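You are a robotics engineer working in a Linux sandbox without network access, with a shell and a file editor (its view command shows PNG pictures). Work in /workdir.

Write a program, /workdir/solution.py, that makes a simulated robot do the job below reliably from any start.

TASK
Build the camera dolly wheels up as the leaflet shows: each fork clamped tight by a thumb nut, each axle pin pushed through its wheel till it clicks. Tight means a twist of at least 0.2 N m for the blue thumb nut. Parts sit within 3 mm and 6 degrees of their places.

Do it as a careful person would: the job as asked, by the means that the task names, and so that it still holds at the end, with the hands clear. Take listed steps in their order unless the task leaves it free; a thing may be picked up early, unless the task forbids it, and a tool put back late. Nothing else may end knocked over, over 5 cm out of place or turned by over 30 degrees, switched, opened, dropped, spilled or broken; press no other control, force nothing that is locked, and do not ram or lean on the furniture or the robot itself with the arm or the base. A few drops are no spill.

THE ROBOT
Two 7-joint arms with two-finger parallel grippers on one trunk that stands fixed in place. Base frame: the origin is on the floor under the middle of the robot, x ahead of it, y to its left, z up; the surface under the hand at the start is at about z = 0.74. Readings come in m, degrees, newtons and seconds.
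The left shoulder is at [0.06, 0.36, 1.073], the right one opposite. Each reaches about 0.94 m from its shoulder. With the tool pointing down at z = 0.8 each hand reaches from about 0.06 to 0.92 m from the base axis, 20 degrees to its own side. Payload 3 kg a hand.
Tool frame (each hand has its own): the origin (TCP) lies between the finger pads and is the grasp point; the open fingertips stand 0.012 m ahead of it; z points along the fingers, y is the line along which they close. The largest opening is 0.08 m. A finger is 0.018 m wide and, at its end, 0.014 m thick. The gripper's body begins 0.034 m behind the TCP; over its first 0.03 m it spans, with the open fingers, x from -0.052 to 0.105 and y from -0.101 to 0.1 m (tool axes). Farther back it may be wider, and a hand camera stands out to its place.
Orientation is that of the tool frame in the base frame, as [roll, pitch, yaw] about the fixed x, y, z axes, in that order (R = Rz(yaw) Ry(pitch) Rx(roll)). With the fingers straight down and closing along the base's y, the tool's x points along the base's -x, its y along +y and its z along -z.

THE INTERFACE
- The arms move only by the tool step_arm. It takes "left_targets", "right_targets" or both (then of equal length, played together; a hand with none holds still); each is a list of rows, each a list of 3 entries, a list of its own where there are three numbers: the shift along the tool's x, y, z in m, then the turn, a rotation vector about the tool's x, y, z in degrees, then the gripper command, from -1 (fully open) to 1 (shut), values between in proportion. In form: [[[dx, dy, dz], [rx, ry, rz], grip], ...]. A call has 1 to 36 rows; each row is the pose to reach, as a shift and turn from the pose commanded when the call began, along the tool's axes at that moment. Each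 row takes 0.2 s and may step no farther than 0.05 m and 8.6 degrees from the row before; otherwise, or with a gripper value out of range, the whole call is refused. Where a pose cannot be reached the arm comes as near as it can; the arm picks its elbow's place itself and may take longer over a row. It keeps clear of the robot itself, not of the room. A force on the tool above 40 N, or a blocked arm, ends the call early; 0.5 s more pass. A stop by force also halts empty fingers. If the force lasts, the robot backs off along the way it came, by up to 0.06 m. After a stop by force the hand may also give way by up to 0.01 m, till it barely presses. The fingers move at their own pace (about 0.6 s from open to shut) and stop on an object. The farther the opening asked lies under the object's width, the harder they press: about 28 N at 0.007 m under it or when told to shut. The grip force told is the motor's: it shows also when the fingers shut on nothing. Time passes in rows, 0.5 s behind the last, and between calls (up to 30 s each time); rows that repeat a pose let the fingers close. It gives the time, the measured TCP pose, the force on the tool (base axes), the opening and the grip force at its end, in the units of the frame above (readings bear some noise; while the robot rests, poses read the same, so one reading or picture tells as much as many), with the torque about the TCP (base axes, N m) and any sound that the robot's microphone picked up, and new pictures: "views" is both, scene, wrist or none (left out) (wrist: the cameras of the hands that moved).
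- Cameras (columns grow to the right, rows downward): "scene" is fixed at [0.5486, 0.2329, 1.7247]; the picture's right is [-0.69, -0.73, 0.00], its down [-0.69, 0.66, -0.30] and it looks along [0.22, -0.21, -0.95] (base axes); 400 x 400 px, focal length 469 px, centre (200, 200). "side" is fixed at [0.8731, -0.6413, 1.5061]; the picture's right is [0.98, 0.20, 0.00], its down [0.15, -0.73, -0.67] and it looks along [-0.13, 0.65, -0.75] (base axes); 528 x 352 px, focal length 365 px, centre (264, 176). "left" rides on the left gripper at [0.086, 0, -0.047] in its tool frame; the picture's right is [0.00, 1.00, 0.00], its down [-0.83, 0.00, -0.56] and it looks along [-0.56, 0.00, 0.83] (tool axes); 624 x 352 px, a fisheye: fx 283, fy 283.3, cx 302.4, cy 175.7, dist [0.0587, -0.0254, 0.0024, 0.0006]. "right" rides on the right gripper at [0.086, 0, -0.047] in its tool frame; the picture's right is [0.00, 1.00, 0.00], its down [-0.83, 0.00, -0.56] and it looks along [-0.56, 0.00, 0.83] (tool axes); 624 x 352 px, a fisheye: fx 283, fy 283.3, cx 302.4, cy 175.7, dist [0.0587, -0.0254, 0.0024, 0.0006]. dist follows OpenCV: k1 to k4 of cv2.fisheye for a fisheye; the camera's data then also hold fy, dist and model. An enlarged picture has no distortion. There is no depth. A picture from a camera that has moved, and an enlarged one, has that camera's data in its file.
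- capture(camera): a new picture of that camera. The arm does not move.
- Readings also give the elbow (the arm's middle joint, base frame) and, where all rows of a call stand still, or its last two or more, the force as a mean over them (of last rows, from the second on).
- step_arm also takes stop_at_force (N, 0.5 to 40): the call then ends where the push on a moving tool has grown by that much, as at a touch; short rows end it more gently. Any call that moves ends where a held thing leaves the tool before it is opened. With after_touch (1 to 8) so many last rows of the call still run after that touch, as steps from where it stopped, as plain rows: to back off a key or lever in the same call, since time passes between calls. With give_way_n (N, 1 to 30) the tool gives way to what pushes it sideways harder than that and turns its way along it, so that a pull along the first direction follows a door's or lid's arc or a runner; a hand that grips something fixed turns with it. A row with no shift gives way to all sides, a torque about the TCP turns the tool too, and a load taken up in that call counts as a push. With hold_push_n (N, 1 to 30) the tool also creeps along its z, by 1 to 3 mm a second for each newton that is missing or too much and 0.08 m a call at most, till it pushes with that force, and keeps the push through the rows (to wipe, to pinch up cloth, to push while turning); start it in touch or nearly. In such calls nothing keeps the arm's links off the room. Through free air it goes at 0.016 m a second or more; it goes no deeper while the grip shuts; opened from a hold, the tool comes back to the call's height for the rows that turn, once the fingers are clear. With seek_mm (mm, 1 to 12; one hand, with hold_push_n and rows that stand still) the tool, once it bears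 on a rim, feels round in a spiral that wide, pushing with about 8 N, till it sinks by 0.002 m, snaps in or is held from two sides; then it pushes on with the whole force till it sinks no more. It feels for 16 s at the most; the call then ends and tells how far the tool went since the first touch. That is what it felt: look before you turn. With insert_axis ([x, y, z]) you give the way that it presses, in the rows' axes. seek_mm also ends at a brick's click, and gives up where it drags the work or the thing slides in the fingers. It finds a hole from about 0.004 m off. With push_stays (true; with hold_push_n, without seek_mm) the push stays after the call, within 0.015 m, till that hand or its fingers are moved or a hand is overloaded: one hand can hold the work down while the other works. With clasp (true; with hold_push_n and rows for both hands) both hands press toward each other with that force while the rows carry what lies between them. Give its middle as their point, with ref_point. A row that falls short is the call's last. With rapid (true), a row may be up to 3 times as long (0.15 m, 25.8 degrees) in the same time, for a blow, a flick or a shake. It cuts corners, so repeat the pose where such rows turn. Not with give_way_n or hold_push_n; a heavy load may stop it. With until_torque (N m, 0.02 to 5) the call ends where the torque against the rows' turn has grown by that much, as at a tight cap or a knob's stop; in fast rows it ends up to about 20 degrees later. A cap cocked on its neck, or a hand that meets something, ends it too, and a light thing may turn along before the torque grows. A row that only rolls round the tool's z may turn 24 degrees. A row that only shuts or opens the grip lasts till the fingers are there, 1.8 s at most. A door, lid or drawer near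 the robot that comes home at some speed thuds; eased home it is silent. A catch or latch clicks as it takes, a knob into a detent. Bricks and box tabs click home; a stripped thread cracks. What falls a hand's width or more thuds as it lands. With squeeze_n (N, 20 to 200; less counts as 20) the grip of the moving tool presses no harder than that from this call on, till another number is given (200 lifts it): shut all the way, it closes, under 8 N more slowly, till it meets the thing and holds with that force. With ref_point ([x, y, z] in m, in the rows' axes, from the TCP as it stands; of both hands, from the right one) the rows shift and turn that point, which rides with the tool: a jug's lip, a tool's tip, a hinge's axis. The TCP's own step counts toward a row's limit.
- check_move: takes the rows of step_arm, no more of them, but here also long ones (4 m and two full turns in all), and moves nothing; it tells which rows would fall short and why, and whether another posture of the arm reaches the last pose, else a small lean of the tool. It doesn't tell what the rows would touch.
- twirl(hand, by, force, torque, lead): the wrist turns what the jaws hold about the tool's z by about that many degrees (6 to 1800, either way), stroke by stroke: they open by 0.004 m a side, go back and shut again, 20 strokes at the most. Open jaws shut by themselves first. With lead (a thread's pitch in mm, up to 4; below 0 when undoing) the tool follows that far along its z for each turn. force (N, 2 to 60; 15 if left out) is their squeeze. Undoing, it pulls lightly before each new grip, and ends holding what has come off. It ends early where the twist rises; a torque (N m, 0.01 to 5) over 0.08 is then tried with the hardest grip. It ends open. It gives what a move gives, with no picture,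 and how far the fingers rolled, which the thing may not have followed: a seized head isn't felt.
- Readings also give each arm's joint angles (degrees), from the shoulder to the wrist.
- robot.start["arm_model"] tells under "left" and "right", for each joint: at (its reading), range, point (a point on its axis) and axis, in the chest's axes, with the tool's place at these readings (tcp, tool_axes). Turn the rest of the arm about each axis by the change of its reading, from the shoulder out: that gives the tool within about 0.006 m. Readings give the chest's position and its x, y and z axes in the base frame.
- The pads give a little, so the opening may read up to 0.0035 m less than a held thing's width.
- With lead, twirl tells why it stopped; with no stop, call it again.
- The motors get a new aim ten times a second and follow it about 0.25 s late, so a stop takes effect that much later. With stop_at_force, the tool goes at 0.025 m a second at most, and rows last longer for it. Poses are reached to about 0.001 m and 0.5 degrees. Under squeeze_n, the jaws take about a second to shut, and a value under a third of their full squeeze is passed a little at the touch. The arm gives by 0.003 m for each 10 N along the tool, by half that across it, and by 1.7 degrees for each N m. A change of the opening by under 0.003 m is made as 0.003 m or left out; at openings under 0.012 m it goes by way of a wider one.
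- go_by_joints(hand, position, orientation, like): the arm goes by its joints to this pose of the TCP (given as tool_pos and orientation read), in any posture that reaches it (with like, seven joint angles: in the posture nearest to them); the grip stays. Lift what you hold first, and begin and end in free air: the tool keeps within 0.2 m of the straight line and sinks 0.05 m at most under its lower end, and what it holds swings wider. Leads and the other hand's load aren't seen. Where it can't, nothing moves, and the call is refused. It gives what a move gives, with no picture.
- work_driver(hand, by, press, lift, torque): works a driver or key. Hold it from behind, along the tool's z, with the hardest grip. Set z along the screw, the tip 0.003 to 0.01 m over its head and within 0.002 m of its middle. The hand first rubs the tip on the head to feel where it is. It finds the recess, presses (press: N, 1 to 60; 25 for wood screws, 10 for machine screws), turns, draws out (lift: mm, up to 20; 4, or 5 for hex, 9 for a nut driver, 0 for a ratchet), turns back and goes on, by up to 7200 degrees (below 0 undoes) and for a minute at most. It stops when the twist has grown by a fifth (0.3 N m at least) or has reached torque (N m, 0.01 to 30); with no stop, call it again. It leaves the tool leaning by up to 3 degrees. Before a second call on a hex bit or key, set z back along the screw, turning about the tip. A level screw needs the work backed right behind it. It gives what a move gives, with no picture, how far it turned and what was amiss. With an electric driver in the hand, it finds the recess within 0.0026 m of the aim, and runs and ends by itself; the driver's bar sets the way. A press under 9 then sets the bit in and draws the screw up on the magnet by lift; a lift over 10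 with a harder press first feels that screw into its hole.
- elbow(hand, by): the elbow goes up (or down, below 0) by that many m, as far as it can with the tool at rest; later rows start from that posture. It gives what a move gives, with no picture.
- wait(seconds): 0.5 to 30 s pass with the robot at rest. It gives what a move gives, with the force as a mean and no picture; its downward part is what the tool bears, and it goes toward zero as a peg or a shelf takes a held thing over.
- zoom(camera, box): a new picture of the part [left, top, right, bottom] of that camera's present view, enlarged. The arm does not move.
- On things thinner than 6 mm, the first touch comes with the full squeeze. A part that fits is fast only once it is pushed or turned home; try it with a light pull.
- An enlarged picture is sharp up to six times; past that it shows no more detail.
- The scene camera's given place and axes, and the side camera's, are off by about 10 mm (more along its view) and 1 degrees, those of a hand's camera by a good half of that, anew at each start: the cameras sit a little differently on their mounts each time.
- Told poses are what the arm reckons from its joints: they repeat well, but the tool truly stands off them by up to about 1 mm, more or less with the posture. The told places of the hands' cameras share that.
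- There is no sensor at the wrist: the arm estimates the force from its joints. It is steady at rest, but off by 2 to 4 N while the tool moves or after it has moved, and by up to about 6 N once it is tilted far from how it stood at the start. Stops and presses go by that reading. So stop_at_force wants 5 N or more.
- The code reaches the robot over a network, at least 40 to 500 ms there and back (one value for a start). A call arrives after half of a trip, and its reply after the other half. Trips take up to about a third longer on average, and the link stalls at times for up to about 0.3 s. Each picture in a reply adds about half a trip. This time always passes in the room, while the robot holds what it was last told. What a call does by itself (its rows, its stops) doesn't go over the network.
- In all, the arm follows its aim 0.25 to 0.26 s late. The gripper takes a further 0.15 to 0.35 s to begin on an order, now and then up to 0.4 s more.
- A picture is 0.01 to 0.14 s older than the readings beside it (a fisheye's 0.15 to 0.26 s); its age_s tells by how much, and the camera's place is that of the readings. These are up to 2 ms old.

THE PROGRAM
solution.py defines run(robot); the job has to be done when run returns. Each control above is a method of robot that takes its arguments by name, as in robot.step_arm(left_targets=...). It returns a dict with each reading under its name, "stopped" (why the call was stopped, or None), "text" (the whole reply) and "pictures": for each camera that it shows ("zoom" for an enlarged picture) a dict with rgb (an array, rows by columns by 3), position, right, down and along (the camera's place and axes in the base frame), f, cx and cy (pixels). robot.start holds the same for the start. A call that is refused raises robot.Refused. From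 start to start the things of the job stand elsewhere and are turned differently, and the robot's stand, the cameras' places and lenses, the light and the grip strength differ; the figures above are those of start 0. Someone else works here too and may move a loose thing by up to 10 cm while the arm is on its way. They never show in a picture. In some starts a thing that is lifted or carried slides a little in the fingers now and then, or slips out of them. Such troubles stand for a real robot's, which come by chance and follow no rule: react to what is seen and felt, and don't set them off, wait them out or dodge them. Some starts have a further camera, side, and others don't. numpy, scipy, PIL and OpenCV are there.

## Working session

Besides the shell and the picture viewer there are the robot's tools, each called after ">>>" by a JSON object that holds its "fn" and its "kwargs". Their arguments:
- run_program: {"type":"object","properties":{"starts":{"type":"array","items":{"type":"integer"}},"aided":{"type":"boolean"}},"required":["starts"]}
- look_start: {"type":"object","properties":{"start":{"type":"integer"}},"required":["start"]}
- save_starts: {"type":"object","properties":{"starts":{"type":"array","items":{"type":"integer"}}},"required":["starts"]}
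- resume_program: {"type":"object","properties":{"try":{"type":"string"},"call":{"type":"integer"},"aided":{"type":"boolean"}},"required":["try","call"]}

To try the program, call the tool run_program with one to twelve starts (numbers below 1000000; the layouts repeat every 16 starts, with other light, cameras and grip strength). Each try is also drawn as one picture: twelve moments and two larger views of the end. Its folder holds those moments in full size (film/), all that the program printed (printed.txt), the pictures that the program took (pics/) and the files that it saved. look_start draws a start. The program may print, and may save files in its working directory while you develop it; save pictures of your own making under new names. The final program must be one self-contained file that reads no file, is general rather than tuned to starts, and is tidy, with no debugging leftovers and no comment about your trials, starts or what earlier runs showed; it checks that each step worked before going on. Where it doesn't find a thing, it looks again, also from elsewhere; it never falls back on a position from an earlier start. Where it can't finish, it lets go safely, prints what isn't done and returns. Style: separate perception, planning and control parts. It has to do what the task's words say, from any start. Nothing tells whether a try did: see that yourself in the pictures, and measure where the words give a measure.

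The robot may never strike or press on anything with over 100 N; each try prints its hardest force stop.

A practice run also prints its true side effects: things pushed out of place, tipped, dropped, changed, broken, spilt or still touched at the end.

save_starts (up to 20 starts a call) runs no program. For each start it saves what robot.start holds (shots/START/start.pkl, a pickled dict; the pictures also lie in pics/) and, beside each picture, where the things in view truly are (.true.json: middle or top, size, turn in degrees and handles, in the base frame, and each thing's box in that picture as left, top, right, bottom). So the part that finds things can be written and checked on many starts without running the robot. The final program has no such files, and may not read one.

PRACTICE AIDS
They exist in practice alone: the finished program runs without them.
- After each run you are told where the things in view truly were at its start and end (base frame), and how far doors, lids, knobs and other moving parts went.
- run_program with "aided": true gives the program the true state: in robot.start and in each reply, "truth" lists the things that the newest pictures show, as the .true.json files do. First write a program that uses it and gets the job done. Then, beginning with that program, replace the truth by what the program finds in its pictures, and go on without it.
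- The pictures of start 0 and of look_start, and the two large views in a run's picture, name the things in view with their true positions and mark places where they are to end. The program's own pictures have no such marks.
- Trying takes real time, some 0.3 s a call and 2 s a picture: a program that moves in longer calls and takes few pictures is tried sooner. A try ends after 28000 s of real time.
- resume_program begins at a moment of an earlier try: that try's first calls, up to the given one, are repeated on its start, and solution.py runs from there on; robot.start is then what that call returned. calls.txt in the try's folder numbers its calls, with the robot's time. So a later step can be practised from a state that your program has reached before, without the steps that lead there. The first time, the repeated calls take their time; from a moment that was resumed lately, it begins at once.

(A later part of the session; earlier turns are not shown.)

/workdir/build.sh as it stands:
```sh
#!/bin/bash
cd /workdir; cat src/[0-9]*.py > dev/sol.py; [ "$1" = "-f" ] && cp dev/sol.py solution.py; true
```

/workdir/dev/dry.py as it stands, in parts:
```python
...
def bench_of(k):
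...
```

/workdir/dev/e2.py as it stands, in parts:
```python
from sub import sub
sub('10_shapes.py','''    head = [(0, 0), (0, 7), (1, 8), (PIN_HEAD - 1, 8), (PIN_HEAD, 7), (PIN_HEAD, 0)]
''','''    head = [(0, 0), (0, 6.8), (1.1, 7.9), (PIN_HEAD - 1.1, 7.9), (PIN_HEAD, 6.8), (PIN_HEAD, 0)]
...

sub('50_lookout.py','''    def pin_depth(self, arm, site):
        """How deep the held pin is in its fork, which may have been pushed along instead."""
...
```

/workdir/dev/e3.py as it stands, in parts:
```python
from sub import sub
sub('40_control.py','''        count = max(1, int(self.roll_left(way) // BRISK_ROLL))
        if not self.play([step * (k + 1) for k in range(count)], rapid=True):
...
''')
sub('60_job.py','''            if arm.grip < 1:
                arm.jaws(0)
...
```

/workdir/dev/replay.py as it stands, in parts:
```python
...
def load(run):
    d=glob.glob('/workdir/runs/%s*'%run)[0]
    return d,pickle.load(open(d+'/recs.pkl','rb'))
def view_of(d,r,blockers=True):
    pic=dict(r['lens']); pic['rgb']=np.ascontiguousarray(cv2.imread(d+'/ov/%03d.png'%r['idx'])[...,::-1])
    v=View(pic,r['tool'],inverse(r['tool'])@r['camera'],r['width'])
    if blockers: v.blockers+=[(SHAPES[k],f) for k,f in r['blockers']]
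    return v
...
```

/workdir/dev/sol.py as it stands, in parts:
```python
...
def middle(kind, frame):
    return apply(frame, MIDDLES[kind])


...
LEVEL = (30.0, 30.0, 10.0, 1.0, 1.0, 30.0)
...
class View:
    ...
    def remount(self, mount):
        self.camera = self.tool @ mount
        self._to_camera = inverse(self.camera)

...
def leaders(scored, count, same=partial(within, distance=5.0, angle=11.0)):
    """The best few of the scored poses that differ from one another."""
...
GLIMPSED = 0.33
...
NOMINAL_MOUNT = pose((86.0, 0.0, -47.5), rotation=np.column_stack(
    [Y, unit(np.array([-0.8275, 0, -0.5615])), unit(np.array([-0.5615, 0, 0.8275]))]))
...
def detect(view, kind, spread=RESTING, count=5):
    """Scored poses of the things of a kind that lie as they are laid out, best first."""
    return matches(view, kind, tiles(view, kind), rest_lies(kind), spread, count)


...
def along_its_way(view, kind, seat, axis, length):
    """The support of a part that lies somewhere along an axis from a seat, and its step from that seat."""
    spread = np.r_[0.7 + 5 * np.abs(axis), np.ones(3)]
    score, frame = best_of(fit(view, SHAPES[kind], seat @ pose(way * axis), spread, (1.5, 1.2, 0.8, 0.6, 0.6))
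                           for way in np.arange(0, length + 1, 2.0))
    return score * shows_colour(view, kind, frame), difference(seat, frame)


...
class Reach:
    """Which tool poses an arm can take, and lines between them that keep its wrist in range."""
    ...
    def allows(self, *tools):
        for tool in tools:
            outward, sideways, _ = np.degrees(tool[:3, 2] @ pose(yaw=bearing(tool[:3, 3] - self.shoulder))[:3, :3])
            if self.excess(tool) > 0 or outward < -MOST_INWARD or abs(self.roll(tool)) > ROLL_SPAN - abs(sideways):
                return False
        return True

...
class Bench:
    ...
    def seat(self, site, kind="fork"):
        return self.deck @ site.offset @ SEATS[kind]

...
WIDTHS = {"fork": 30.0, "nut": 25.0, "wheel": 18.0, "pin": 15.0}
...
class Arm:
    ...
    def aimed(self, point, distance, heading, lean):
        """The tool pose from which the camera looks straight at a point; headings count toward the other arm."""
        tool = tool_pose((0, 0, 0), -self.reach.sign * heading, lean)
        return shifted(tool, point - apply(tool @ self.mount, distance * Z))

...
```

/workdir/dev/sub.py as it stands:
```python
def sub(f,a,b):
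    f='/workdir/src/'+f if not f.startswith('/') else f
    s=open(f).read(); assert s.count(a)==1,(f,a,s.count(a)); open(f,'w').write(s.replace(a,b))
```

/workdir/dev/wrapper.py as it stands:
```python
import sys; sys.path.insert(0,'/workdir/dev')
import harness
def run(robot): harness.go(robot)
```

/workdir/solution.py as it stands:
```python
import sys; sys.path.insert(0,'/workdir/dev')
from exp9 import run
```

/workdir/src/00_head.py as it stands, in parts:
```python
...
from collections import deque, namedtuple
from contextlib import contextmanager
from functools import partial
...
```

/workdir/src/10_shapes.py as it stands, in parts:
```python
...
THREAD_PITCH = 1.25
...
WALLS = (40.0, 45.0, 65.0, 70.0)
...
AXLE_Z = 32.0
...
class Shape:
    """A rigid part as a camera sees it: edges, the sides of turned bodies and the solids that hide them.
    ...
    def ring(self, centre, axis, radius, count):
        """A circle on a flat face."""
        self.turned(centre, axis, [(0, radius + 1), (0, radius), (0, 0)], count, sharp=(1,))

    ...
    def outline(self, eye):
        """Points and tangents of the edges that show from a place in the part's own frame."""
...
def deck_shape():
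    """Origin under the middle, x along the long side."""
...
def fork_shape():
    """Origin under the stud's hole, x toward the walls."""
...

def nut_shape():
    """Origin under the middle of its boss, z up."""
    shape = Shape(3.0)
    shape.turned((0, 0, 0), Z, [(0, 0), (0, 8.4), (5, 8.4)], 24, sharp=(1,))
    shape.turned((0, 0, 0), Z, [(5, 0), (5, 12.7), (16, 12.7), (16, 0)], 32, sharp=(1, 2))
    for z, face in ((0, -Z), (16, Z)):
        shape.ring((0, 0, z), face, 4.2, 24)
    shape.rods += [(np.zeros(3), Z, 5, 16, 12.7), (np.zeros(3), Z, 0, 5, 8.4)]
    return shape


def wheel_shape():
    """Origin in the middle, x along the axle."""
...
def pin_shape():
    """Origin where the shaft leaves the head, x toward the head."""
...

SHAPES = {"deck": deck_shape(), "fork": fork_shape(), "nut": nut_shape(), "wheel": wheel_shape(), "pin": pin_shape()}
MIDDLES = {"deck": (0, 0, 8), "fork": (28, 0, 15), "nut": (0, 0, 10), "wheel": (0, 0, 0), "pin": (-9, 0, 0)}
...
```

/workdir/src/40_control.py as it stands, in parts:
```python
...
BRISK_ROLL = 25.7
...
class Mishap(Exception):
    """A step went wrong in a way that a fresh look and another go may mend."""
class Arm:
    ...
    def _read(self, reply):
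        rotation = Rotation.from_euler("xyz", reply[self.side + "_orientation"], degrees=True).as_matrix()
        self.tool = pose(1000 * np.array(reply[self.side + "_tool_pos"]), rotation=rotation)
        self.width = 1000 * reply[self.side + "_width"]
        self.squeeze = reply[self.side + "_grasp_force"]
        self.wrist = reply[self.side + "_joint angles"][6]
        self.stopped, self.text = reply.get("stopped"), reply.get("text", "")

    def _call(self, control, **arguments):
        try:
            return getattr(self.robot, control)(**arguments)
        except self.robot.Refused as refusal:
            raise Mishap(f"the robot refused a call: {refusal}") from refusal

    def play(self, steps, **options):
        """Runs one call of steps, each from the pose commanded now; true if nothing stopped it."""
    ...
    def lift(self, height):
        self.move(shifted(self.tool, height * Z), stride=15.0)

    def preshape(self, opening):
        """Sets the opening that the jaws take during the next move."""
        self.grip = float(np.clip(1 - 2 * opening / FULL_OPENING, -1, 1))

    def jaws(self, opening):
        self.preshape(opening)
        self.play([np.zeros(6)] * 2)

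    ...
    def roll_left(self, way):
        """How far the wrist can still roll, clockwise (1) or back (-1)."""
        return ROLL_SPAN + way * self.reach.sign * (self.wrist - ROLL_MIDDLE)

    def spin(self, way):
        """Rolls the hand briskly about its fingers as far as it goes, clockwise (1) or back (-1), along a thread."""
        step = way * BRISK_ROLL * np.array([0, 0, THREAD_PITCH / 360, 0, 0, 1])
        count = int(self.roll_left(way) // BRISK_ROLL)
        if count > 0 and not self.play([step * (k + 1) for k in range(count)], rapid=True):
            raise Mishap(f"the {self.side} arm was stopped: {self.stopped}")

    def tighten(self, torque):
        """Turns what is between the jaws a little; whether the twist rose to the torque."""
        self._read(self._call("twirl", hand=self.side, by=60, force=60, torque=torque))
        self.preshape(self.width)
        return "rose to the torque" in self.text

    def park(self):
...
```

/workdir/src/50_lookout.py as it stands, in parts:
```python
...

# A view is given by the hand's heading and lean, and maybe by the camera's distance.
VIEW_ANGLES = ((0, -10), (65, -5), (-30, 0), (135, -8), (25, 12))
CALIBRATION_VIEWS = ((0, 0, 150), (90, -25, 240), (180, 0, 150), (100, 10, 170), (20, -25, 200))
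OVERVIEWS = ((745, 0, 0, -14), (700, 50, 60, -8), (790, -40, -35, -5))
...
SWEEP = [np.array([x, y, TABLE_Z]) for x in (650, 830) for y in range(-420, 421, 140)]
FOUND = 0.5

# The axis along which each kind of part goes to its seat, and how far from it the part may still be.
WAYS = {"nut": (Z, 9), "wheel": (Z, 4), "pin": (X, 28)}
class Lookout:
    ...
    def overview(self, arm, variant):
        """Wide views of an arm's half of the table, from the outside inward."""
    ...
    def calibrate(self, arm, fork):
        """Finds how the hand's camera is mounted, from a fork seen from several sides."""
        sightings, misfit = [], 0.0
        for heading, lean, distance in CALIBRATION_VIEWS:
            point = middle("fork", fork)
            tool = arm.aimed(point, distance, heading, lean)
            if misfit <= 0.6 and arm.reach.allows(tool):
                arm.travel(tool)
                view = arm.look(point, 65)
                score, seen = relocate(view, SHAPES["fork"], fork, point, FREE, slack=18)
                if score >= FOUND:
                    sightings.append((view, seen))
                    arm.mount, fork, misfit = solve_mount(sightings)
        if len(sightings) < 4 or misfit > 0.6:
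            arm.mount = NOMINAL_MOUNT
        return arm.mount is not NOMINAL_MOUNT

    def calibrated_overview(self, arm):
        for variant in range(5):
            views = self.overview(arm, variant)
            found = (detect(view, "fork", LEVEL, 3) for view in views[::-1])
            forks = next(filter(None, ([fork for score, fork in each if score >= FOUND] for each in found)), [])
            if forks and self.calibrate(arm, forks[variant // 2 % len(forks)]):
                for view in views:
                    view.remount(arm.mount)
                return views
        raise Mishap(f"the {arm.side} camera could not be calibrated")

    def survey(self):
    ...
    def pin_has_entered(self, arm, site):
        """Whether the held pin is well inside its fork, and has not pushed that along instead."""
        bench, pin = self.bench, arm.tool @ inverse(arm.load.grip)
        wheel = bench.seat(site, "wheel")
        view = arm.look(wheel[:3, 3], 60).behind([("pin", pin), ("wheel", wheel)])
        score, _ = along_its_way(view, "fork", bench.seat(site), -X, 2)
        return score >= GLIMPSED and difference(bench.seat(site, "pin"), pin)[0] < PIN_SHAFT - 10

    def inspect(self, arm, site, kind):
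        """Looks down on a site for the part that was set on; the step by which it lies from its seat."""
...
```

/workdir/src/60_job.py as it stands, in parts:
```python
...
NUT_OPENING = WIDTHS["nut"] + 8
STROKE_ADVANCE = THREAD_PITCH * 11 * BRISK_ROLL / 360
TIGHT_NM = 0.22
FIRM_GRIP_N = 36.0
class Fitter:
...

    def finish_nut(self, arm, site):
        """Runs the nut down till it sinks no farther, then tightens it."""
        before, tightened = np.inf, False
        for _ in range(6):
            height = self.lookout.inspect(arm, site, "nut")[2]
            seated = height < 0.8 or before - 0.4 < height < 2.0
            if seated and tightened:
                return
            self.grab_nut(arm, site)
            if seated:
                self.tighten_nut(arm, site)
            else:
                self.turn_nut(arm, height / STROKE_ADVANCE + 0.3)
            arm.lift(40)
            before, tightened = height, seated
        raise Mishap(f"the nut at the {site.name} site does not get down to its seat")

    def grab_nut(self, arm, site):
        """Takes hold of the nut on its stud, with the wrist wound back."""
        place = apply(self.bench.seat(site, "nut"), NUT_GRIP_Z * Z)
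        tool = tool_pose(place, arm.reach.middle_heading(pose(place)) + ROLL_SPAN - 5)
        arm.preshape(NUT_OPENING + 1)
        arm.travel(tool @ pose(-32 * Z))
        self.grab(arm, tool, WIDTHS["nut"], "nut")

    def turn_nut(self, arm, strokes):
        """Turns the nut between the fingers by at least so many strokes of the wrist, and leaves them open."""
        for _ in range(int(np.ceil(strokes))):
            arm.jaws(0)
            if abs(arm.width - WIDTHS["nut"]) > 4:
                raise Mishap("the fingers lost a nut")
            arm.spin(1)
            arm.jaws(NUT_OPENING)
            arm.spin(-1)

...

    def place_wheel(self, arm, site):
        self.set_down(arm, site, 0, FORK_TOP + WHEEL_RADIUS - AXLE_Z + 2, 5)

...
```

```bash
cd /workdir && ls shots | tr '\n' ' '; cat dev/dry.py | head -50; cat dev/replay.py
```

```text
0 1 10 11 12 13 14 15 2 3 4 5 6 7 8 9 """Kinematic dry run of the planner on the 16 layouts."""
from t4 import *
class A:
    def __init__(s,side): s.side=side; s.reach=Reach(1 if side=='left' else -1); s.load=None; s.tool=tool_pose((650,0,850),0)
def bench_of(k):
    T=layout(k); b=Bench(); get=lambda n:[t for t in T if n in t['name']]
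    C=lambda t:1000*np.array(t['centre'])
    d=get('deck')[0]; b.deck=pose((*C(d)[:2],740),d['yaw']+180)
    for t in get('fork'): b.note('fork',pose((*C(t)[:2],740),t['yaw'])@pose((-28,0,0)))
    for t in get('nut'): b.note('nut',pose((*C(t)[:2],740)))
    W=get('dolly wheel')
    for t in W: b.note('wheel',pose((*C(t)[:2],771),t['yaw']-90))
    for sign in(1,-1):
        y=[t['yaw']-90 for t in W if C(t)[1]*sign>0][0]; y=y if np.sin(np.radians(y))*sign>0 else y+180
        P=[C(t) for t in get('pin') if C(t)[1]*sign>0]
        if len(P)==1: P.append(P[0]+42*np.array([np.cos(np.radians(y+90)),np.sin(np.radians(y+90)),0]))
        for p in P: b.note('pin',pose((*p[:2],755.5),y)@pose((9,0,0)))
    return b
def dry(k,verbose=False):
    b=bench_of(k); arms=[A('left'),A('right')]; act=arms[1]; out=[]; t0=time.time(); worst=99
    for _ in range(24):
        kind=next(filter(b.due,STEPS),None)
        if not kind: break
        m=next_move(b,arms,kind,act)
        if m:
            c,act,part,site=m
            g=cheapest(grasps_for(b,act.reach,kind,site,mounting_grasps(b,act.reach,kind,part)))
            room=clearance(g.tool,g.width,b.obstacles(part))
            own=own_arm(b.deck,site,arms) is act
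            out.append('%s%s%s%s(r%d%s)'%(kind[0],act.side[0].upper(),site.name[0],'' if own else '!X',room,',l%d'%lean_of(g.tool) if lean_of(g.tool)>1 else ''))
            b.forget(kind,part); site.parts.append(kind)
        elif all(site_excess(b.deck,s,own_arm(b.deck,s,arms))>-3 for s in b.due(kind)):
            p=next_pull(b,arms,kind)
            if not p: out.append('NOPULL'); break
            decks=dragged(b.deck,p.site,p.shift)
            dep=max([intrusion(decks,apply(f,SHAPES[o].points),0) for o in('fork','nut') for f in b.loose[o]])
            b.deck=decks[-1]
            out.append('\n    PULL %s %s %s c%d -> %s/%d hit %d rack %d ex %s %s\n   '%(p.arm.side,p.site.name,p.shift[:2],p.cost,b.deck[:2,3].round(),yaw_of(b.deck),dep,intrusion(decks,b.rack_points(),0),[int(site_excess(b.deck,s,own_arm(b.deck,s,arms))) for s in b.sites],'WAY' if p.in_the_way else ''))
        else: out.append('SHIFT'); break
    print(k,'%.0fs'%(time.time()-t0),' '.join(out))
if __name__=='__main__':
    for k in (list(map(int,sys.argv[1:])) or range(16)): dry(k)
from pv import *
import glob
def load(run):
    d=glob.glob('/workdir/runs/%s*'%run)[0]
    return d,pickle.load(open(d+'/recs.pkl','rb'))
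def view_of(d,r,blockers=True):
    pic=dict(r['lens']); pic['rgb']=np.ascontiguousarray(cv2.imread(d+'/ov/%03d.png'%r['idx'])[...,::-1])
    v=View(pic,r['tool'],inverse(r['tool'])@r['camera'],r['width'])
    if blockers: v.blockers+=[(SHAPES[k],f) for k,f in r['blockers']]
    return v
def shape_of(r):
    if r.get('shape') is None: return SHAPES[r['kind']]
    s=SHAPES['deck'].around((0,0,0),1); s.edges,s.sides=r['shape']; return s
```

```bash
cd /workdir/dev && cat > t_cal.py <<'E'
from dry import *
for k in range(16):
    b=bench_of(k); out=[]
    for sign in (1,-1):
        a=Arm.__new__(Arm); a.reach=Reach(sign); a.mount=NOMINAL_MOUNT
        out.append(' '.join('(%d,%d):%d'%(*middle('fork',f)[:2],sum(a.reach.allows(a.aimed(middle('fork',f),d,h,l)) for h,l,d in CALIBRATION_VIEWS)) for f in b.loose['fork']))
    print(k,'L',out[0],' | R',' '.join(x[-1] for x in out[1].split()))
E
python3 t_cal.py
```

```text
0 L (615,29):5 (620,159):5 (605,-89):4 (624,-210):1  | R 4 3 5 5
1 L (597,12):5 (622,127):5 (593,-107):4 (628,-217):1  | R 5 3 5 5
2 L (604,44):5 (618,153):5 (646,-65):3 (645,-219):1  | R 4 3 5 5
3 L (604,33):5 (618,162):5 (615,-99):3 (632,-208):1  | R 5 3 5 5
4 L (634,27):5 (649,143):5 (670,-88):3 (641,-207):1  | R 4 3 5 5
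5 L (608,18):5 (618,142):5 (620,-109):3 (662,-229):0  | R 5 3 5 5
6 L (641,22):4 (596,153):5 (625,-87):3 (610,-204):3  | R 4 3 5 5
7 L (638,32):5 (627,138):5 (645,-90):3 (590,-212):3  | R 4 3 5 5
8 L (598,26):5 (632,141):5 (620,-105):3 (613,-212):1  | R 5 3 5 5
9 L (624,44):5 (593,165):5 (591,-104):4 (666,-229):0  | R 4 3 5 5
10 L (692,140):4 (599,147):5 (625,-93):3 (612,-228):1  | R 1 3 5 5
11 L (604,20):5 (622,144):5 (604,-104):3 (627,-222):1  | R 5 3 5 5
12 L (615,27):5 (617,139):5 (653,-89):3 (629,-195):1  | R 4 3 5 5
13 L (609,11):5 (619,122):5 (618,-104):3 (631,-208):1  | R 5 3 5 5
14 L (608,18):5 (627,155):5 (593,-89):4 (628,-193):1  | R 5 3 5 5
15 L (628,14):5 (630,167):5 (614,-87):4 (631,-228):1  | R 4 3 5 5
```

```bash
cd /workdir/dev && cat > p1.py <<'E'
from sub import sub
sub('00_head.py','from contextlib import contextmanager','from contextlib import contextmanager, suppress')
sub('10_shapes.py','''def nut_shape():''','''def hole_shape():
    """The rim of the axle's hole in a fork's outer wall, in the fork's frame."""
    shape = Shape(1.0)
    shape.ring((WALLS[-1], 0, AXLE_Z), X, 4.5, 72)
    return shape


def nut_shape():''')
sub('10_shapes.py','''SHAPES = {"deck": deck_shape(), "fork": fork_shape(), "nut": nut_shape(), "wheel": wheel_shape(), "pin": pin_shape()}''',
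'''SHAPES = {"deck": deck_shape(), "fork": fork_shape(), "nut": nut_shape(), "wheel": wheel_shape(), "pin": pin_shape(),
          "hole": hole_shape()}''')
sub('40_control.py','''    def spin(self, way):
        """Rolls the hand briskly about its fingers as far as it goes, clockwise (1) or back (-1), along a thread."""
        step = way * BRISK_ROLL * np.array([0, 0, THREAD_PITCH / 360, 0, 0, 1])
        count = int(self.roll_left(way) // BRISK_ROLL)
        if count > 0 and not self.play([step * (k + 1) for k in range(count)], rapid=True):
            raise Mishap(f"the {self.side} arm was stopped: {self.stopped}")

    def tighten(self, torque):
        """Turns what is between the jaws a little; whether the twist rose to the torque."""
        self._read(self._call("twirl", hand=self.side, by=60, force=60, torque=torque))
        self.preshape(self.width)
        return "rose to the torque" in self.text
''','''    def spin(self, way, **limit):
        """Rolls the hand briskly along a thread, clockwise (1) or back (-1); whether a torque limit ended that."""
        step = way * BRISK_ROLL * np.array([0, 0, THREAD_PITCH / 360, 0, 0, 1])
        count = int(self.roll_left(way) // BRISK_ROLL)
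        if count < 1 or self.play([step * (k + 1) for k in range(count)], rapid=True, **limit):
            return False
        if "torque" not in self.stopped:
            raise Mishap(f"the {self.side} arm was stopped: {self.stopped}")
        return True
''')
sub('40_control.py','''        self.stopped, self.text = reply.get("stopped"), reply.get("text", "")''','''        self.stopped = reply.get("stopped")''')
sub('50_lookout.py','''    def calibrated_overview(self, arm):
        for variant in range(5):
            views = self.overview(arm, variant)
            found = (detect(view, "fork", LEVEL, 3) for view in views[::-1])
            forks = next(filter(None, ([fork for score, fork in each if score >= FOUND] for each in found)), [])
            if forks and self.calibrate(arm, forks[variant // 2 % len(forks)]):
                for view in views:
                    view.remount(arm.mount)
                return views
        raise Mishap(f"the {arm.side} camera could not be calibrated")
''','''    def calibration_forks(self, arm, views):
        """The forks in these views, those first that the arm's camera can see from the most sides."""
        def sides(fork):
            return sum(arm.reach.allows(arm.aimed(middle("fork", fork), *side)) for side in CALIBRATION_VIEWS)

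        found = [(sides(fork) + score, fork) for view in views for score, fork in detect(view, "fork", LEVEL, 3)
                 if score >= FOUND and sides(fork) >= LEAST_SIDES]
        return [fork for _, fork in leaders(found, 3, partial(overlap, "fork"))]

    def calibrated_overview(self, arm):
        for variant in range(6):
            with suppress(Mishap):
                views = self.overview(arm, variant)
                forks = self.calibration_forks(arm, views)
                if forks and self.calibrate(arm, forks[variant % len(forks)]):
                    for view in views:
                        view.remount(arm.mount)
                    return views
            arm.mount = NOMINAL_MOUNT
        raise Mishap(f"the {arm.side} camera could not be calibrated")
''')
sub('50_lookout.py','''        for heading, lean, distance in CALIBRATION_VIEWS:
            point = middle("fork", fork)
            tool = arm.aimed(point, distance, heading, lean)
''','''        for side in CALIBRATION_VIEWS:
            point = middle("fork", fork)
            tool = arm.aimed(point, *side)
''')
sub('50_lookout.py','''        if len(sightings) < 4 or misfit > 0.6:
            arm.mount = NOMINAL_MOUNT
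        return arm.mount is not NOMINAL_MOUNT
''','''        return len(sightings) >= LEAST_SIDES and misfit <= 0.6
''')
sub('50_lookout.py','''# A view is given by the hand's heading and lean, and maybe by the camera's distance.''','''# A view is given by the hand's heading and lean, after the camera's distance or the place that it looks at.''')
sub('50_lookout.py','''CALIBRATION_VIEWS = ((0, 0, 150), (90, -25, 240), (180, 0, 150), (100, 10, 170), (20, -25, 200))''','''CALIBRATION_VIEWS = ((150, 0, 0), (240, 90, -25), (150, 180, 0), (170, 100, 10), (200, 20, -25))
LEAST_SIDES = 4''')
sub('50_lookout.py','''FOUND = 0.5
''','''FOUND = 0.5
HOLE_SEEN = 0.2
''')
sub('50_lookout.py','''        score, _ = along_its_way(view, "fork", bench.seat(site), -X, 2)
        return score >= GLIMPSED and''','''        score, _ = along_its_way(view, "hole", bench.seat(site), -X, 2)
        return score >= HOLE_SEEN and''')
sub('60_job.py','TIGHT_NM = 0.22','TIGHT_NM = 0.2')
s=open('../src/60_job.py').read()
a=s.index('    def finish_nut'); b=s.index('    def grab_nut')
s=s[:a]+'''    def finish_nut(self, arm, site):
        """Screws the nut down till its twist has been felt and it is seen on its seat."""
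        felt = False
        for rounds in range(4):
            height = self.lookout.inspect(arm, site, "nut")[2]
            if height < 1.5 and (felt or rounds > 1):
                if not felt:
                    print(f"The nut at the {site.name} site is as tight as the pads get it; its twist was not felt.")
                return
            self.grab_nut(arm, site)
            felt = self.screw_nut(arm, height)
            arm.lift(40)
        raise Mishap(f"the nut at the {site.name} site does not get down to its seat")

'''+s[b:]
a=s.index('    def turn_nut'); b=s.index('    def place_wheel')
s=s[:a]+'''    def screw_nut(self, arm, height):
        """Runs the nut down from a height and tightens it; whether it then takes the twist that is asked for.

        The pads slip on a seated nut and each stroke takes it a little farther, so a weak grip needs more of them.
        """
        tightening = 2 + max(0.0, FIRM_GRIP_N - arm.squeeze) / 3
        self.turn_nut(arm, height / STROKE_ADVANCE + 3, until_torque=TIGHT_NM)
        self.turn_nut(arm, tightening)
        return self.turn_nut(arm, 3, until_torque=TIGHT_NM)

    def turn_nut(self, arm, strokes, **limit):
        """Turns the nut between the fingers by so many strokes of the wrist; whether a torque limit ended that."""
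        for _ in range(int(np.ceil(strokes))):
            arm.jaws(0)
            if abs(arm.width - WIDTHS["nut"]) > 4:
                raise Mishap("the fingers lost a nut")
            limited = arm.spin(1, **limit)
            arm.jaws(NUT_OPENING)
            arm.spin(-1)
            if limited:
                return True
        return False

'''+s[b:]
open('../src/60_job.py','w').write(s)
E
python3 p1.py && cd .. && ./build.sh && awk 'length>120' src/*.py; cd dev; cat > t_pd2.py <<'E'
from replay import *
for run in ('028_start33','028_start34','028_start37','028_start38'):
    d,recs=load(run)
    rs=[r for r in recs if r['name']=='along_its_way' and r['kind']=='fork']
    log=open(d+'/log.txt').read().split('\n')
    for r in rs:
        i=[k for k,l in enumerate(log) if 'along_its_way p%d '%r['idx'] in l][0]
        miss='MISSTEST' in log[i+1]
        v=view_of(d,r); seat=r['args'][0]
        s,st=along_its_way(v,'hole',seat,-X,2)
        print(run[-2:],r['idx'],'MISS' if miss else 'in  ','%.2f'%r['result'][0],'%.2f'%s,st,len(v.outline(SHAPES['hole'],seat)[0]))
E
python3 t_pd2.py
```

```text
33 65 MISS 0.04 0.02 [ 0.13  0.01 -0.01 -0.01  0.02  0.03] 45
33 66 in   0.32 0.52 [ 1.09 -0.05 -0.01  0.05  0.04 -0.12] 37
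33 68 MISS 0.03 0.01 [ 0.06  0.   -0.   -0.    0.    0.01] 39
33 69 in   0.43 0.45 [-0.09 -0.02  0.02  0.02 -0.05 -0.07] 39
33 74 MISS 0.05 0.02 [-1.77 -0.   -0.01  0.    0.03 -0.  ] 45
33 75 in   0.45 0.38 [-0.04  0.05  0.01 -0.06 -0.03  0.12] 39
33 82 MISS 0.08 0.02 [ 0.03  0.03  0.   -0.03 -0.    0.07] 36
33 83 in   0.57 0.45 [-1.89 -0.02 -0.02  0.02  0.05 -0.05] 40
33 88 MISS 0.11 0.04 [ 0.12 -0.04 -0.    0.04  0.01 -0.09] 41
33 89 in   0.64 0.87 [-0.29  0.04  0.02 -0.04 -0.04  0.08] 38
34 92 MISS 0.00 0.11 [-0.39  0.07  0.02 -0.08 -0.07  0.17] 29
34 93 in   0.00 0.43 [-1.24 -0.01 -0.04  0.01  0.12 -0.01] 35
34 95 MISS 0.00 0.04 [-2.19  0.01  0.01 -0.01 -0.03  0.03] 26
34 96 in   0.00 0.96 [-0.08 -0.17 -0.02  0.19  0.04 -0.42] 28
34 98 MISS 0.00 0.04 [ 0.3  -0.05 -0.02  0.05  0.06 -0.12] 31
34 103 MISS 0.00 0.06 [ 0.05 -0.04 -0.01  0.05  0.02 -0.1 ] 25
34 104 in   0.00 0.94 [-0.34  0.01  0.01 -0.01 -0.04  0.03] 30
34 106 MISS 0.00 0.04 [ 0.04  0.   -0.   -0.    0.    0.01] 31
34 107 in   0.00 0.93 [-0.09 -0.09  0.02  0.1  -0.05 -0.21] 28
34 109 MISS 0.00 0.06 [ 0.31 -0.03 -0.02  0.04  0.05 -0.09] 29
34 117 MISS 0.10 0.05 [-1.8   0.04 -0.01 -0.05  0.03  0.11] 35
34 118 in   0.96 0.63 [-0.2  -0.    0.    0.   -0.01  0.  ] 28
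34 123 MISS 0.09 0.03 [-1.39  0.   -0.02 -0.01  0.07  0.01] 35
34 124 in   0.64 0.87 [-0.54 -0.02  0.01  0.02  0.01 -0.05] 35
37 65 MISS 0.07 0.04 [-1.95  0.05 -0.   -0.05  0.    0.12] 33
37 66 in   0.59 0.60 [ 0.7   0.16 -0.01 -0.18  0.05  0.39] 35
37 71 MISS 0.08 0.04 [ 0.27  0.02 -0.01 -0.03  0.03  0.06] 37
37 72 in   0.64 0.86 [ 0.05  0.09 -0.04 -0.09  0.13  0.21] 34
37 91 MISS 0.06 0.07 [-1.93  0.07 -0.   -0.08  0.01  0.18] 34
37 92 in   0.53 0.52 [ 0.8  -0.07 -0.04  0.08  0.1  -0.17] 31
37 97 MISS 0.04 0.03 [ 1.04  0.06 -0.04 -0.06  0.12  0.14] 38
37 98 in   0.73 0.90 [ 0.05  0.02  0.02 -0.02 -0.03  0.08] 34
38 76 MISS 0.06 0.04 [-1.33 -0.05 -0.04  0.06  0.1  -0.13] 33
38 77 in   0.67 0.84 [ 0.62 -0.08 -0.03  0.09  0.07 -0.2 ] 28
38 82 MISS 0.01 0.03 [ 0.38  0.06 -0.01 -0.07  0.03  0.14] 29
38 83 in   0.52 0.51 [ 0.48 -0.08 -0.05  0.09  0.12 -0.21] 35
38 90 MISS 0.03 0.17 [-3.06 -0.11  0.04  0.13 -0.13 -0.29] 40
38 91 in   0.39 0.53 [ 0.03 -0.05  0.02  0.06 -0.04 -0.13] 38
38 96 MISS 0.01 0.09 [ 1.29 -0.01 -0.04  0.01  0.13 -0.03] 37
38 97 in   0.40 0.31 [-1.97  0.11  0.   -0.12 -0.    0.27] 43
```

```bash
cd /workdir && sed -i 's/HOLE_SEEN = 0.2$/HOLE_SEEN = 0.24/' src/50_lookout.py && sed -i 's/X, 4.5, 72)/X, 4.5, 90)/' src/10_shapes.py && ./build.sh && cp dev/wrapper.py solution.py && cd dev && python3 t_pd2.py | awk '{print $3,$5}' | sort | awk '{printf "%s ",$0}'
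```

```text
MISS 0.01 MISS 0.02 MISS 0.02 MISS 0.02 MISS 0.02 MISS 0.03 MISS 0.03 MISS 0.04 MISS 0.04 MISS 0.04 MISS 0.04 MISS 0.04 MISS 0.05 MISS 0.05 MISS 0.05 MISS 0.05 MISS 0.07 MISS 0.07 MISS 0.07 MISS 0.10 MISS 0.16 in 0.15 in 0.31 in 0.37 in 0.39 in 0.45 in 0.45 in 0.49 in 0.52 in 0.53 in 0.54 in 0.64 in 0.82 in 0.86 in 0.86 in 0.87 in 0.90 in 0.93 in 0.94 in 0.96 
```

>>> {"fn": "run_program", "kwargs": {"starts": [39,40,41,42]}}

```text
start 39: the program ran to its end; ended at 1248 s after 522 calls; force stops 0; side effects: none; picture: runs/033_start39/film.png
truly, at the start (base frame, m): dolly deck middle [0.788, -0.024, 0.75], turned -94.0 degrees; wheel fork middle [0.638, 0.032, 0.761], turned 82.0 degrees; dolly wheel middle [0.924, 0.215, 0.771], turned 158.0 degrees; wheel fork middle [0.627, 0.138, 0.761], turned 107.0 degrees; dolly wheel middle [0.904, 0.169, 0.771], turned 158.0 degrees; wheel fork middle [0.645, -0.09, 0.761], turned -100.0 degrees; dolly wheel middle [0.858, -0.251, 0.771], turned 169.0 degrees; wheel fork middle [0.59, -0.212, 0.761], turned -89.0 degrees; dolly wheel middle [0.85, -0.3, 0.771], turned 169.0 degrees; blue thumb nut middle [0.734, 0.16, 0.748], turned -111.0 degrees; axle pin middle [0.814, 0.239, 0.756], turned -174.0 degrees; blue thumb nut middle [0.635, 0.241, 0.748], turned -52.0 degrees; axle pin middle [0.853, 0.222, 0.756], turned -174.0 degrees; blue thumb nut middle [0.666, -0.201, 0.748], turned -102.0 degrees; axle pin middle [0.745, -0.261, 0.756], turned -161.0 degrees; blue thumb nut middle [0.638, -0.287, 0.748], turned -80.0 degrees
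truly, at the end (base frame, m): dolly deck middle [0.693, -0.035, 0.75], turned -76.0 degrees; wheel fork middle [0.615, 0.026, 0.769], turned -75.0 degrees; dolly wheel middle [0.924, 0.215, 0.771], turned 161.0 degrees; wheel fork middle [0.731, 0.056, 0.769], turned -74.0 degrees; dolly wheel middle [0.609, 0.052, 0.78], turned -166.0 degrees; wheel fork middle [0.654, -0.125, 0.769], turned -76.0 degrees; dolly wheel middle [0.777, -0.122, 0.779], turned -168.0 degrees; wheel fork middle [0.771, -0.095, 0.769], turned 108.0 degrees; dolly wheel middle [0.661, -0.151, 0.779], turned -164.0 degrees; blue thumb nut middle [0.738, 0.028, 0.761], turned -35.0 degrees; axle pin middle [0.814, 0.239, 0.756], turned -175.0 degrees; blue thumb nut middle [0.622, -0.002, 0.761], turned -34.0 degrees; axle pin middle [0.853, 0.222, 0.756], turned -175.0 degrees; blue thumb nut middle [0.763, -0.068, 0.761], turned 29.0 degrees; axle pin middle [0.745, -0.261, 0.756], turned -161.0 degrees; blue thumb nut middle [0.647, -0.098, 0.762], turned 161.0 degrees
Looking again: a fork is no longer where it was.
Looking again: a wheel slipped from the fingers.
Looking again: a wheel cannot be grasped as it lies.
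Looking again: a wheel slipped from the fingers.
Looking again: no wheel can be grasped.
Looking again: no wheel can be grasped.
Looking again: no wheel can be grasped.
Looking again: no wheel can be grasped.
Looking again: no wheel can be grasped.
Looking again: no wheel can be grasped.
Looking again: no wheel can be grasped.
Looking again: no wheel can be grasped.
Looking again: no wheel can be grasped.
Looking again: no wheel can be grasped.
Looking again: no wheel can be grasped.
Looking again: no wheel can be grasped.
Looking again: no wheel can be grasped.
Looking again: no wheel can be grasped.
Looking again: no wheel can be grasped.
Looking again: no wheel can be grasped.
Not done at the near left site: pin.
Not done at the near right site: pin.
Not done at the far left site: wheel, pin.
Not done at the far right site: pin.

start 40: the program ran to its end; ended at 1619 s after 625 calls; force stops 0; side effects: none; picture: runs/033_start40/film.png
truly, at the start (base frame, m): dolly deck middle [0.805, 0.005, 0.75], turned -109.0 degrees; wheel fork middle [0.598, 0.026, 0.761], turned 98.0 degrees; dolly wheel middle [0.861, 0.26, 0.771], turned 150.0 degrees; wheel fork middle [0.632, 0.141, 0.761], turned 107.0 degrees; dolly wheel middle [0.835, 0.217, 0.771], turned 150.0 degrees; wheel fork middle [0.62, -0.105, 0.761], turned -80.0 degrees; dolly wheel middle [0.84, -0.258, 0.771], turned 176.0 degrees; wheel fork middle [0.613, -0.212, 0.761], turned -85.0 degrees; dolly wheel middle [0.838, -0.308, 0.771], turned 176.0 degrees; blue thumb nut middle [0.615, 0.249, 0.748], turned -115.0 degrees; axle pin middle [0.756, 0.298, 0.756], turned 178.0 degrees; blue thumb nut middle [0.664, 0.267, 0.748], turned -84.0 degrees; axle pin middle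 [0.792, 0.277, 0.756], turned 178.0 degrees; blue thumb nut middle [0.622, -0.296, 0.748], turned -99.0 degrees; axle pin middle [0.729, -0.281, 0.756], turned -154.0 degrees; blue thumb nut middle [0.755, -0.196, 0.748], turned -93.0 degrees
truly, at the end (base frame, m): dolly deck middle [0.698, -0.044, 0.75], turned -82.0 degrees; wheel fork middle [0.628, 0.024, 0.769], turned 99.0 degrees; dolly wheel middle [0.742, 0.068, 0.78], turned -171.0 degrees; wheel fork middle [0.746, 0.042, 0.769], turned -86.0 degrees; dolly wheel middle [0.624, 0.05, 0.78], turned 9.0 degrees; wheel fork middle [0.651, -0.13, 0.769], turned 98.0 degrees; dolly wheel middle [0.774, -0.139, 0.78], turned -171.0 degrees; wheel fork middle [0.769, -0.113, 0.769], turned 97.0 degrees; dolly wheel middle [0.655, -0.156, 0.78], turned 10.0 degrees; blue thumb nut middle [0.632, -0.004, 0.761], turned -51.0 degrees; axle pin middle [0.622, 0.056, 0.78], turned -172.0 degrees; blue thumb nut middle [0.751, 0.014, 0.761], turned -66.0 degrees; axle pin middle [0.741, 0.074, 0.78], turned -151.0 degrees; blue thumb nut middle [0.646, -0.103, 0.761], turned 78.0 degrees; axle pin middle [0.656, -0.163, 0.78], turned 171.0 degrees; blue thumb nut middle [0.765, -0.085, 0.761], turned 127.0 degrees
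Looking again: a wheel slipped from the fingers.
Looking again: the deck was not found.
Looking again: the fingers met something on the way to a wheel.
Looking again: the fingers met something on the way to a wheel.

start 41: the program ran to its end; ended at 1502 s after 666 calls; force stops 0; side effects: none; picture: runs/033_start41/film.png
truly, at the start (base frame, m): dolly deck middle [0.792, 0.001, 0.75], turned -73.0 degrees; wheel fork middle [0.624, 0.044, 0.761], turned 91.0 degrees; dolly wheel middle [0.85, 0.281, 0.771], turned -178.0 degrees; wheel fork middle [0.593, 0.165, 0.761], turned 97.0 degrees; dolly wheel middle [0.851, 0.231, 0.771], turned -178.0 degrees; wheel fork middle [0.591, -0.104, 0.761], turned -86.0 degrees; dolly wheel middle [0.858, -0.273, 0.771], turned 147.0 degrees; wheel fork middle [0.666, -0.229, 0.761], turned -90.0 degrees; dolly wheel middle [0.832, -0.316, 0.771], turned 147.0 degrees; blue thumb nut middle [0.591, 0.26, 0.748], turned -87.0 degrees; axle pin middle [0.74, 0.257, 0.756], turned -150.0 degrees; blue thumb nut middle [0.679, 0.295, 0.748], turned -85.0 degrees; axle pin middle [0.782, 0.258, 0.756], turned -150.0 degrees; blue thumb nut middle [0.664, -0.353, 0.748], turned -65.0 degrees; axle pin middle [0.75, -0.24, 0.756], turned 177.0 degrees; blue thumb nut middle [0.59, -0.266, 0.748], turned -83.0 degrees
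truly, at the end (base frame, m): dolly deck middle [0.677, -0.017, 0.75], turned -101.0 degrees; wheel fork middle [0.633, 0.071, 0.769], turned -102.0 degrees; dolly wheel middle [0.755, 0.074, 0.78], turned -9.0 degrees; wheel fork middle [0.751, 0.048, 0.769], turned -102.0 degrees; dolly wheel middle [0.637, 0.097, 0.78], turned -8.0 degrees; wheel fork middle [0.603, -0.083, 0.769], turned 79.0 degrees; dolly wheel middle [0.715, -0.131, 0.78], turned -12.0 degrees; wheel fork middle [0.72, -0.105, 0.769], turned 79.0 degrees; dolly wheel middle [0.599, -0.108, 0.78], turned -9.0 degrees; blue thumb nut middle [0.628, 0.043, 0.761], turned -110.0 degrees; axle pin middle [0.638, 0.104, 0.78], turned 173.0 degrees; blue thumb nut middle [0.745, 0.02, 0.761], turned -122.0 degrees; axle pin middle [0.756, 0.08, 0.781], turned 178.0 degrees; blue thumb nut middle [0.608, -0.055, 0.761], turned 74.0 degrees; axle pin middle [0.598, -0.115, 0.78], turned -2.0 degrees; blue thumb nut middle [0.726, -0.078, 0.761], turned 52.0 degrees
Looking again: a fork is no longer where it was.
Looking again: a nut slipped from the fingers.

start 42: the program ran to its end; ended at 1267 s after 584 calls; force stops 0; side effects: none; picture: runs/033_start42/film.png
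truly, at the start (base frame, m): dolly deck middle [0.785, -0.067, 0.75], turned -86.0 degrees; wheel fork middle [0.692, 0.14, 0.761], turned 93.0 degrees; dolly wheel middle [0.913, 0.19, 0.771], turned 167.0 degrees; wheel fork middle [0.599, 0.146, 0.761], turned 105.0 degrees; dolly wheel middle [0.9, 0.141, 0.771], turned 167.0 degrees; wheel fork middle [0.625, -0.093, 0.761], turned -79.0 degrees; dolly wheel middle [0.86, -0.306, 0.771], turned 168.0 degrees; wheel fork middle [0.612, -0.228, 0.761], turned -83.0 degrees; dolly wheel middle [0.85, -0.355, 0.771], turned 168.0 degrees; blue thumb nut middle [0.717, 0.229, 0.748], turned -69.0 degrees; axle pin middle [0.801, 0.196, 0.756], turned -166.0 degrees; blue thumb nut middle [0.796, 0.317, 0.748], turned -57.0 degrees; axle pin middle [0.841, 0.186, 0.756], turned -166.0 degrees; blue thumb nut middle [0.639, -0.366, 0.748], turned -102.0 degrees; axle pin middle [0.746, -0.312, 0.756], turned -163.0 degrees; blue thumb nut middle [0.658, -0.309, 0.748], turned -110.0 degrees
truly, at the end (base frame, m): dolly deck middle [0.691, -0.087, 0.75], turned -66.0 degrees; wheel fork middle [0.714, 0.009, 0.769], turned 113.0 degrees; dolly wheel middle [0.593, -0.017, 0.78], turned -155.0 degrees; wheel fork middle [0.778, -0.133, 0.769], turned 116.0 degrees; dolly wheel middle [0.703, 0.033, 0.78], turned -157.0 degrees; wheel fork middle [0.669, -0.183, 0.769], turned 114.0 degrees; dolly wheel middle [0.789, -0.157, 0.78], turned 25.0 degrees; wheel fork middle [0.604, -0.041, 0.769], turned 115.0 degrees; dolly wheel middle [0.68, -0.207, 0.78], turned 26.0 degrees; blue thumb nut middle [0.725, -0.017, 0.762], turned -154.0 degrees; axle pin middle [0.591, -0.011, 0.78], turned 47.0 degrees; blue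 thumb nut middle [0.615, -0.066, 0.762], turned -31.0 degrees; axle pin middle [0.7, 0.039, 0.781], turned 20.0 degrees; blue thumb nut middle [0.657, -0.157, 0.761], turned 93.0 degrees; axle pin middle [0.683, -0.213, 0.78], turned 69.0 degrees; blue thumb nut middle [0.766, -0.108, 0.761], turned 30.0 degrees
Looking again: the fork is not seated at the near left site.
Looking again: the fork is not seated at the near left site.
```

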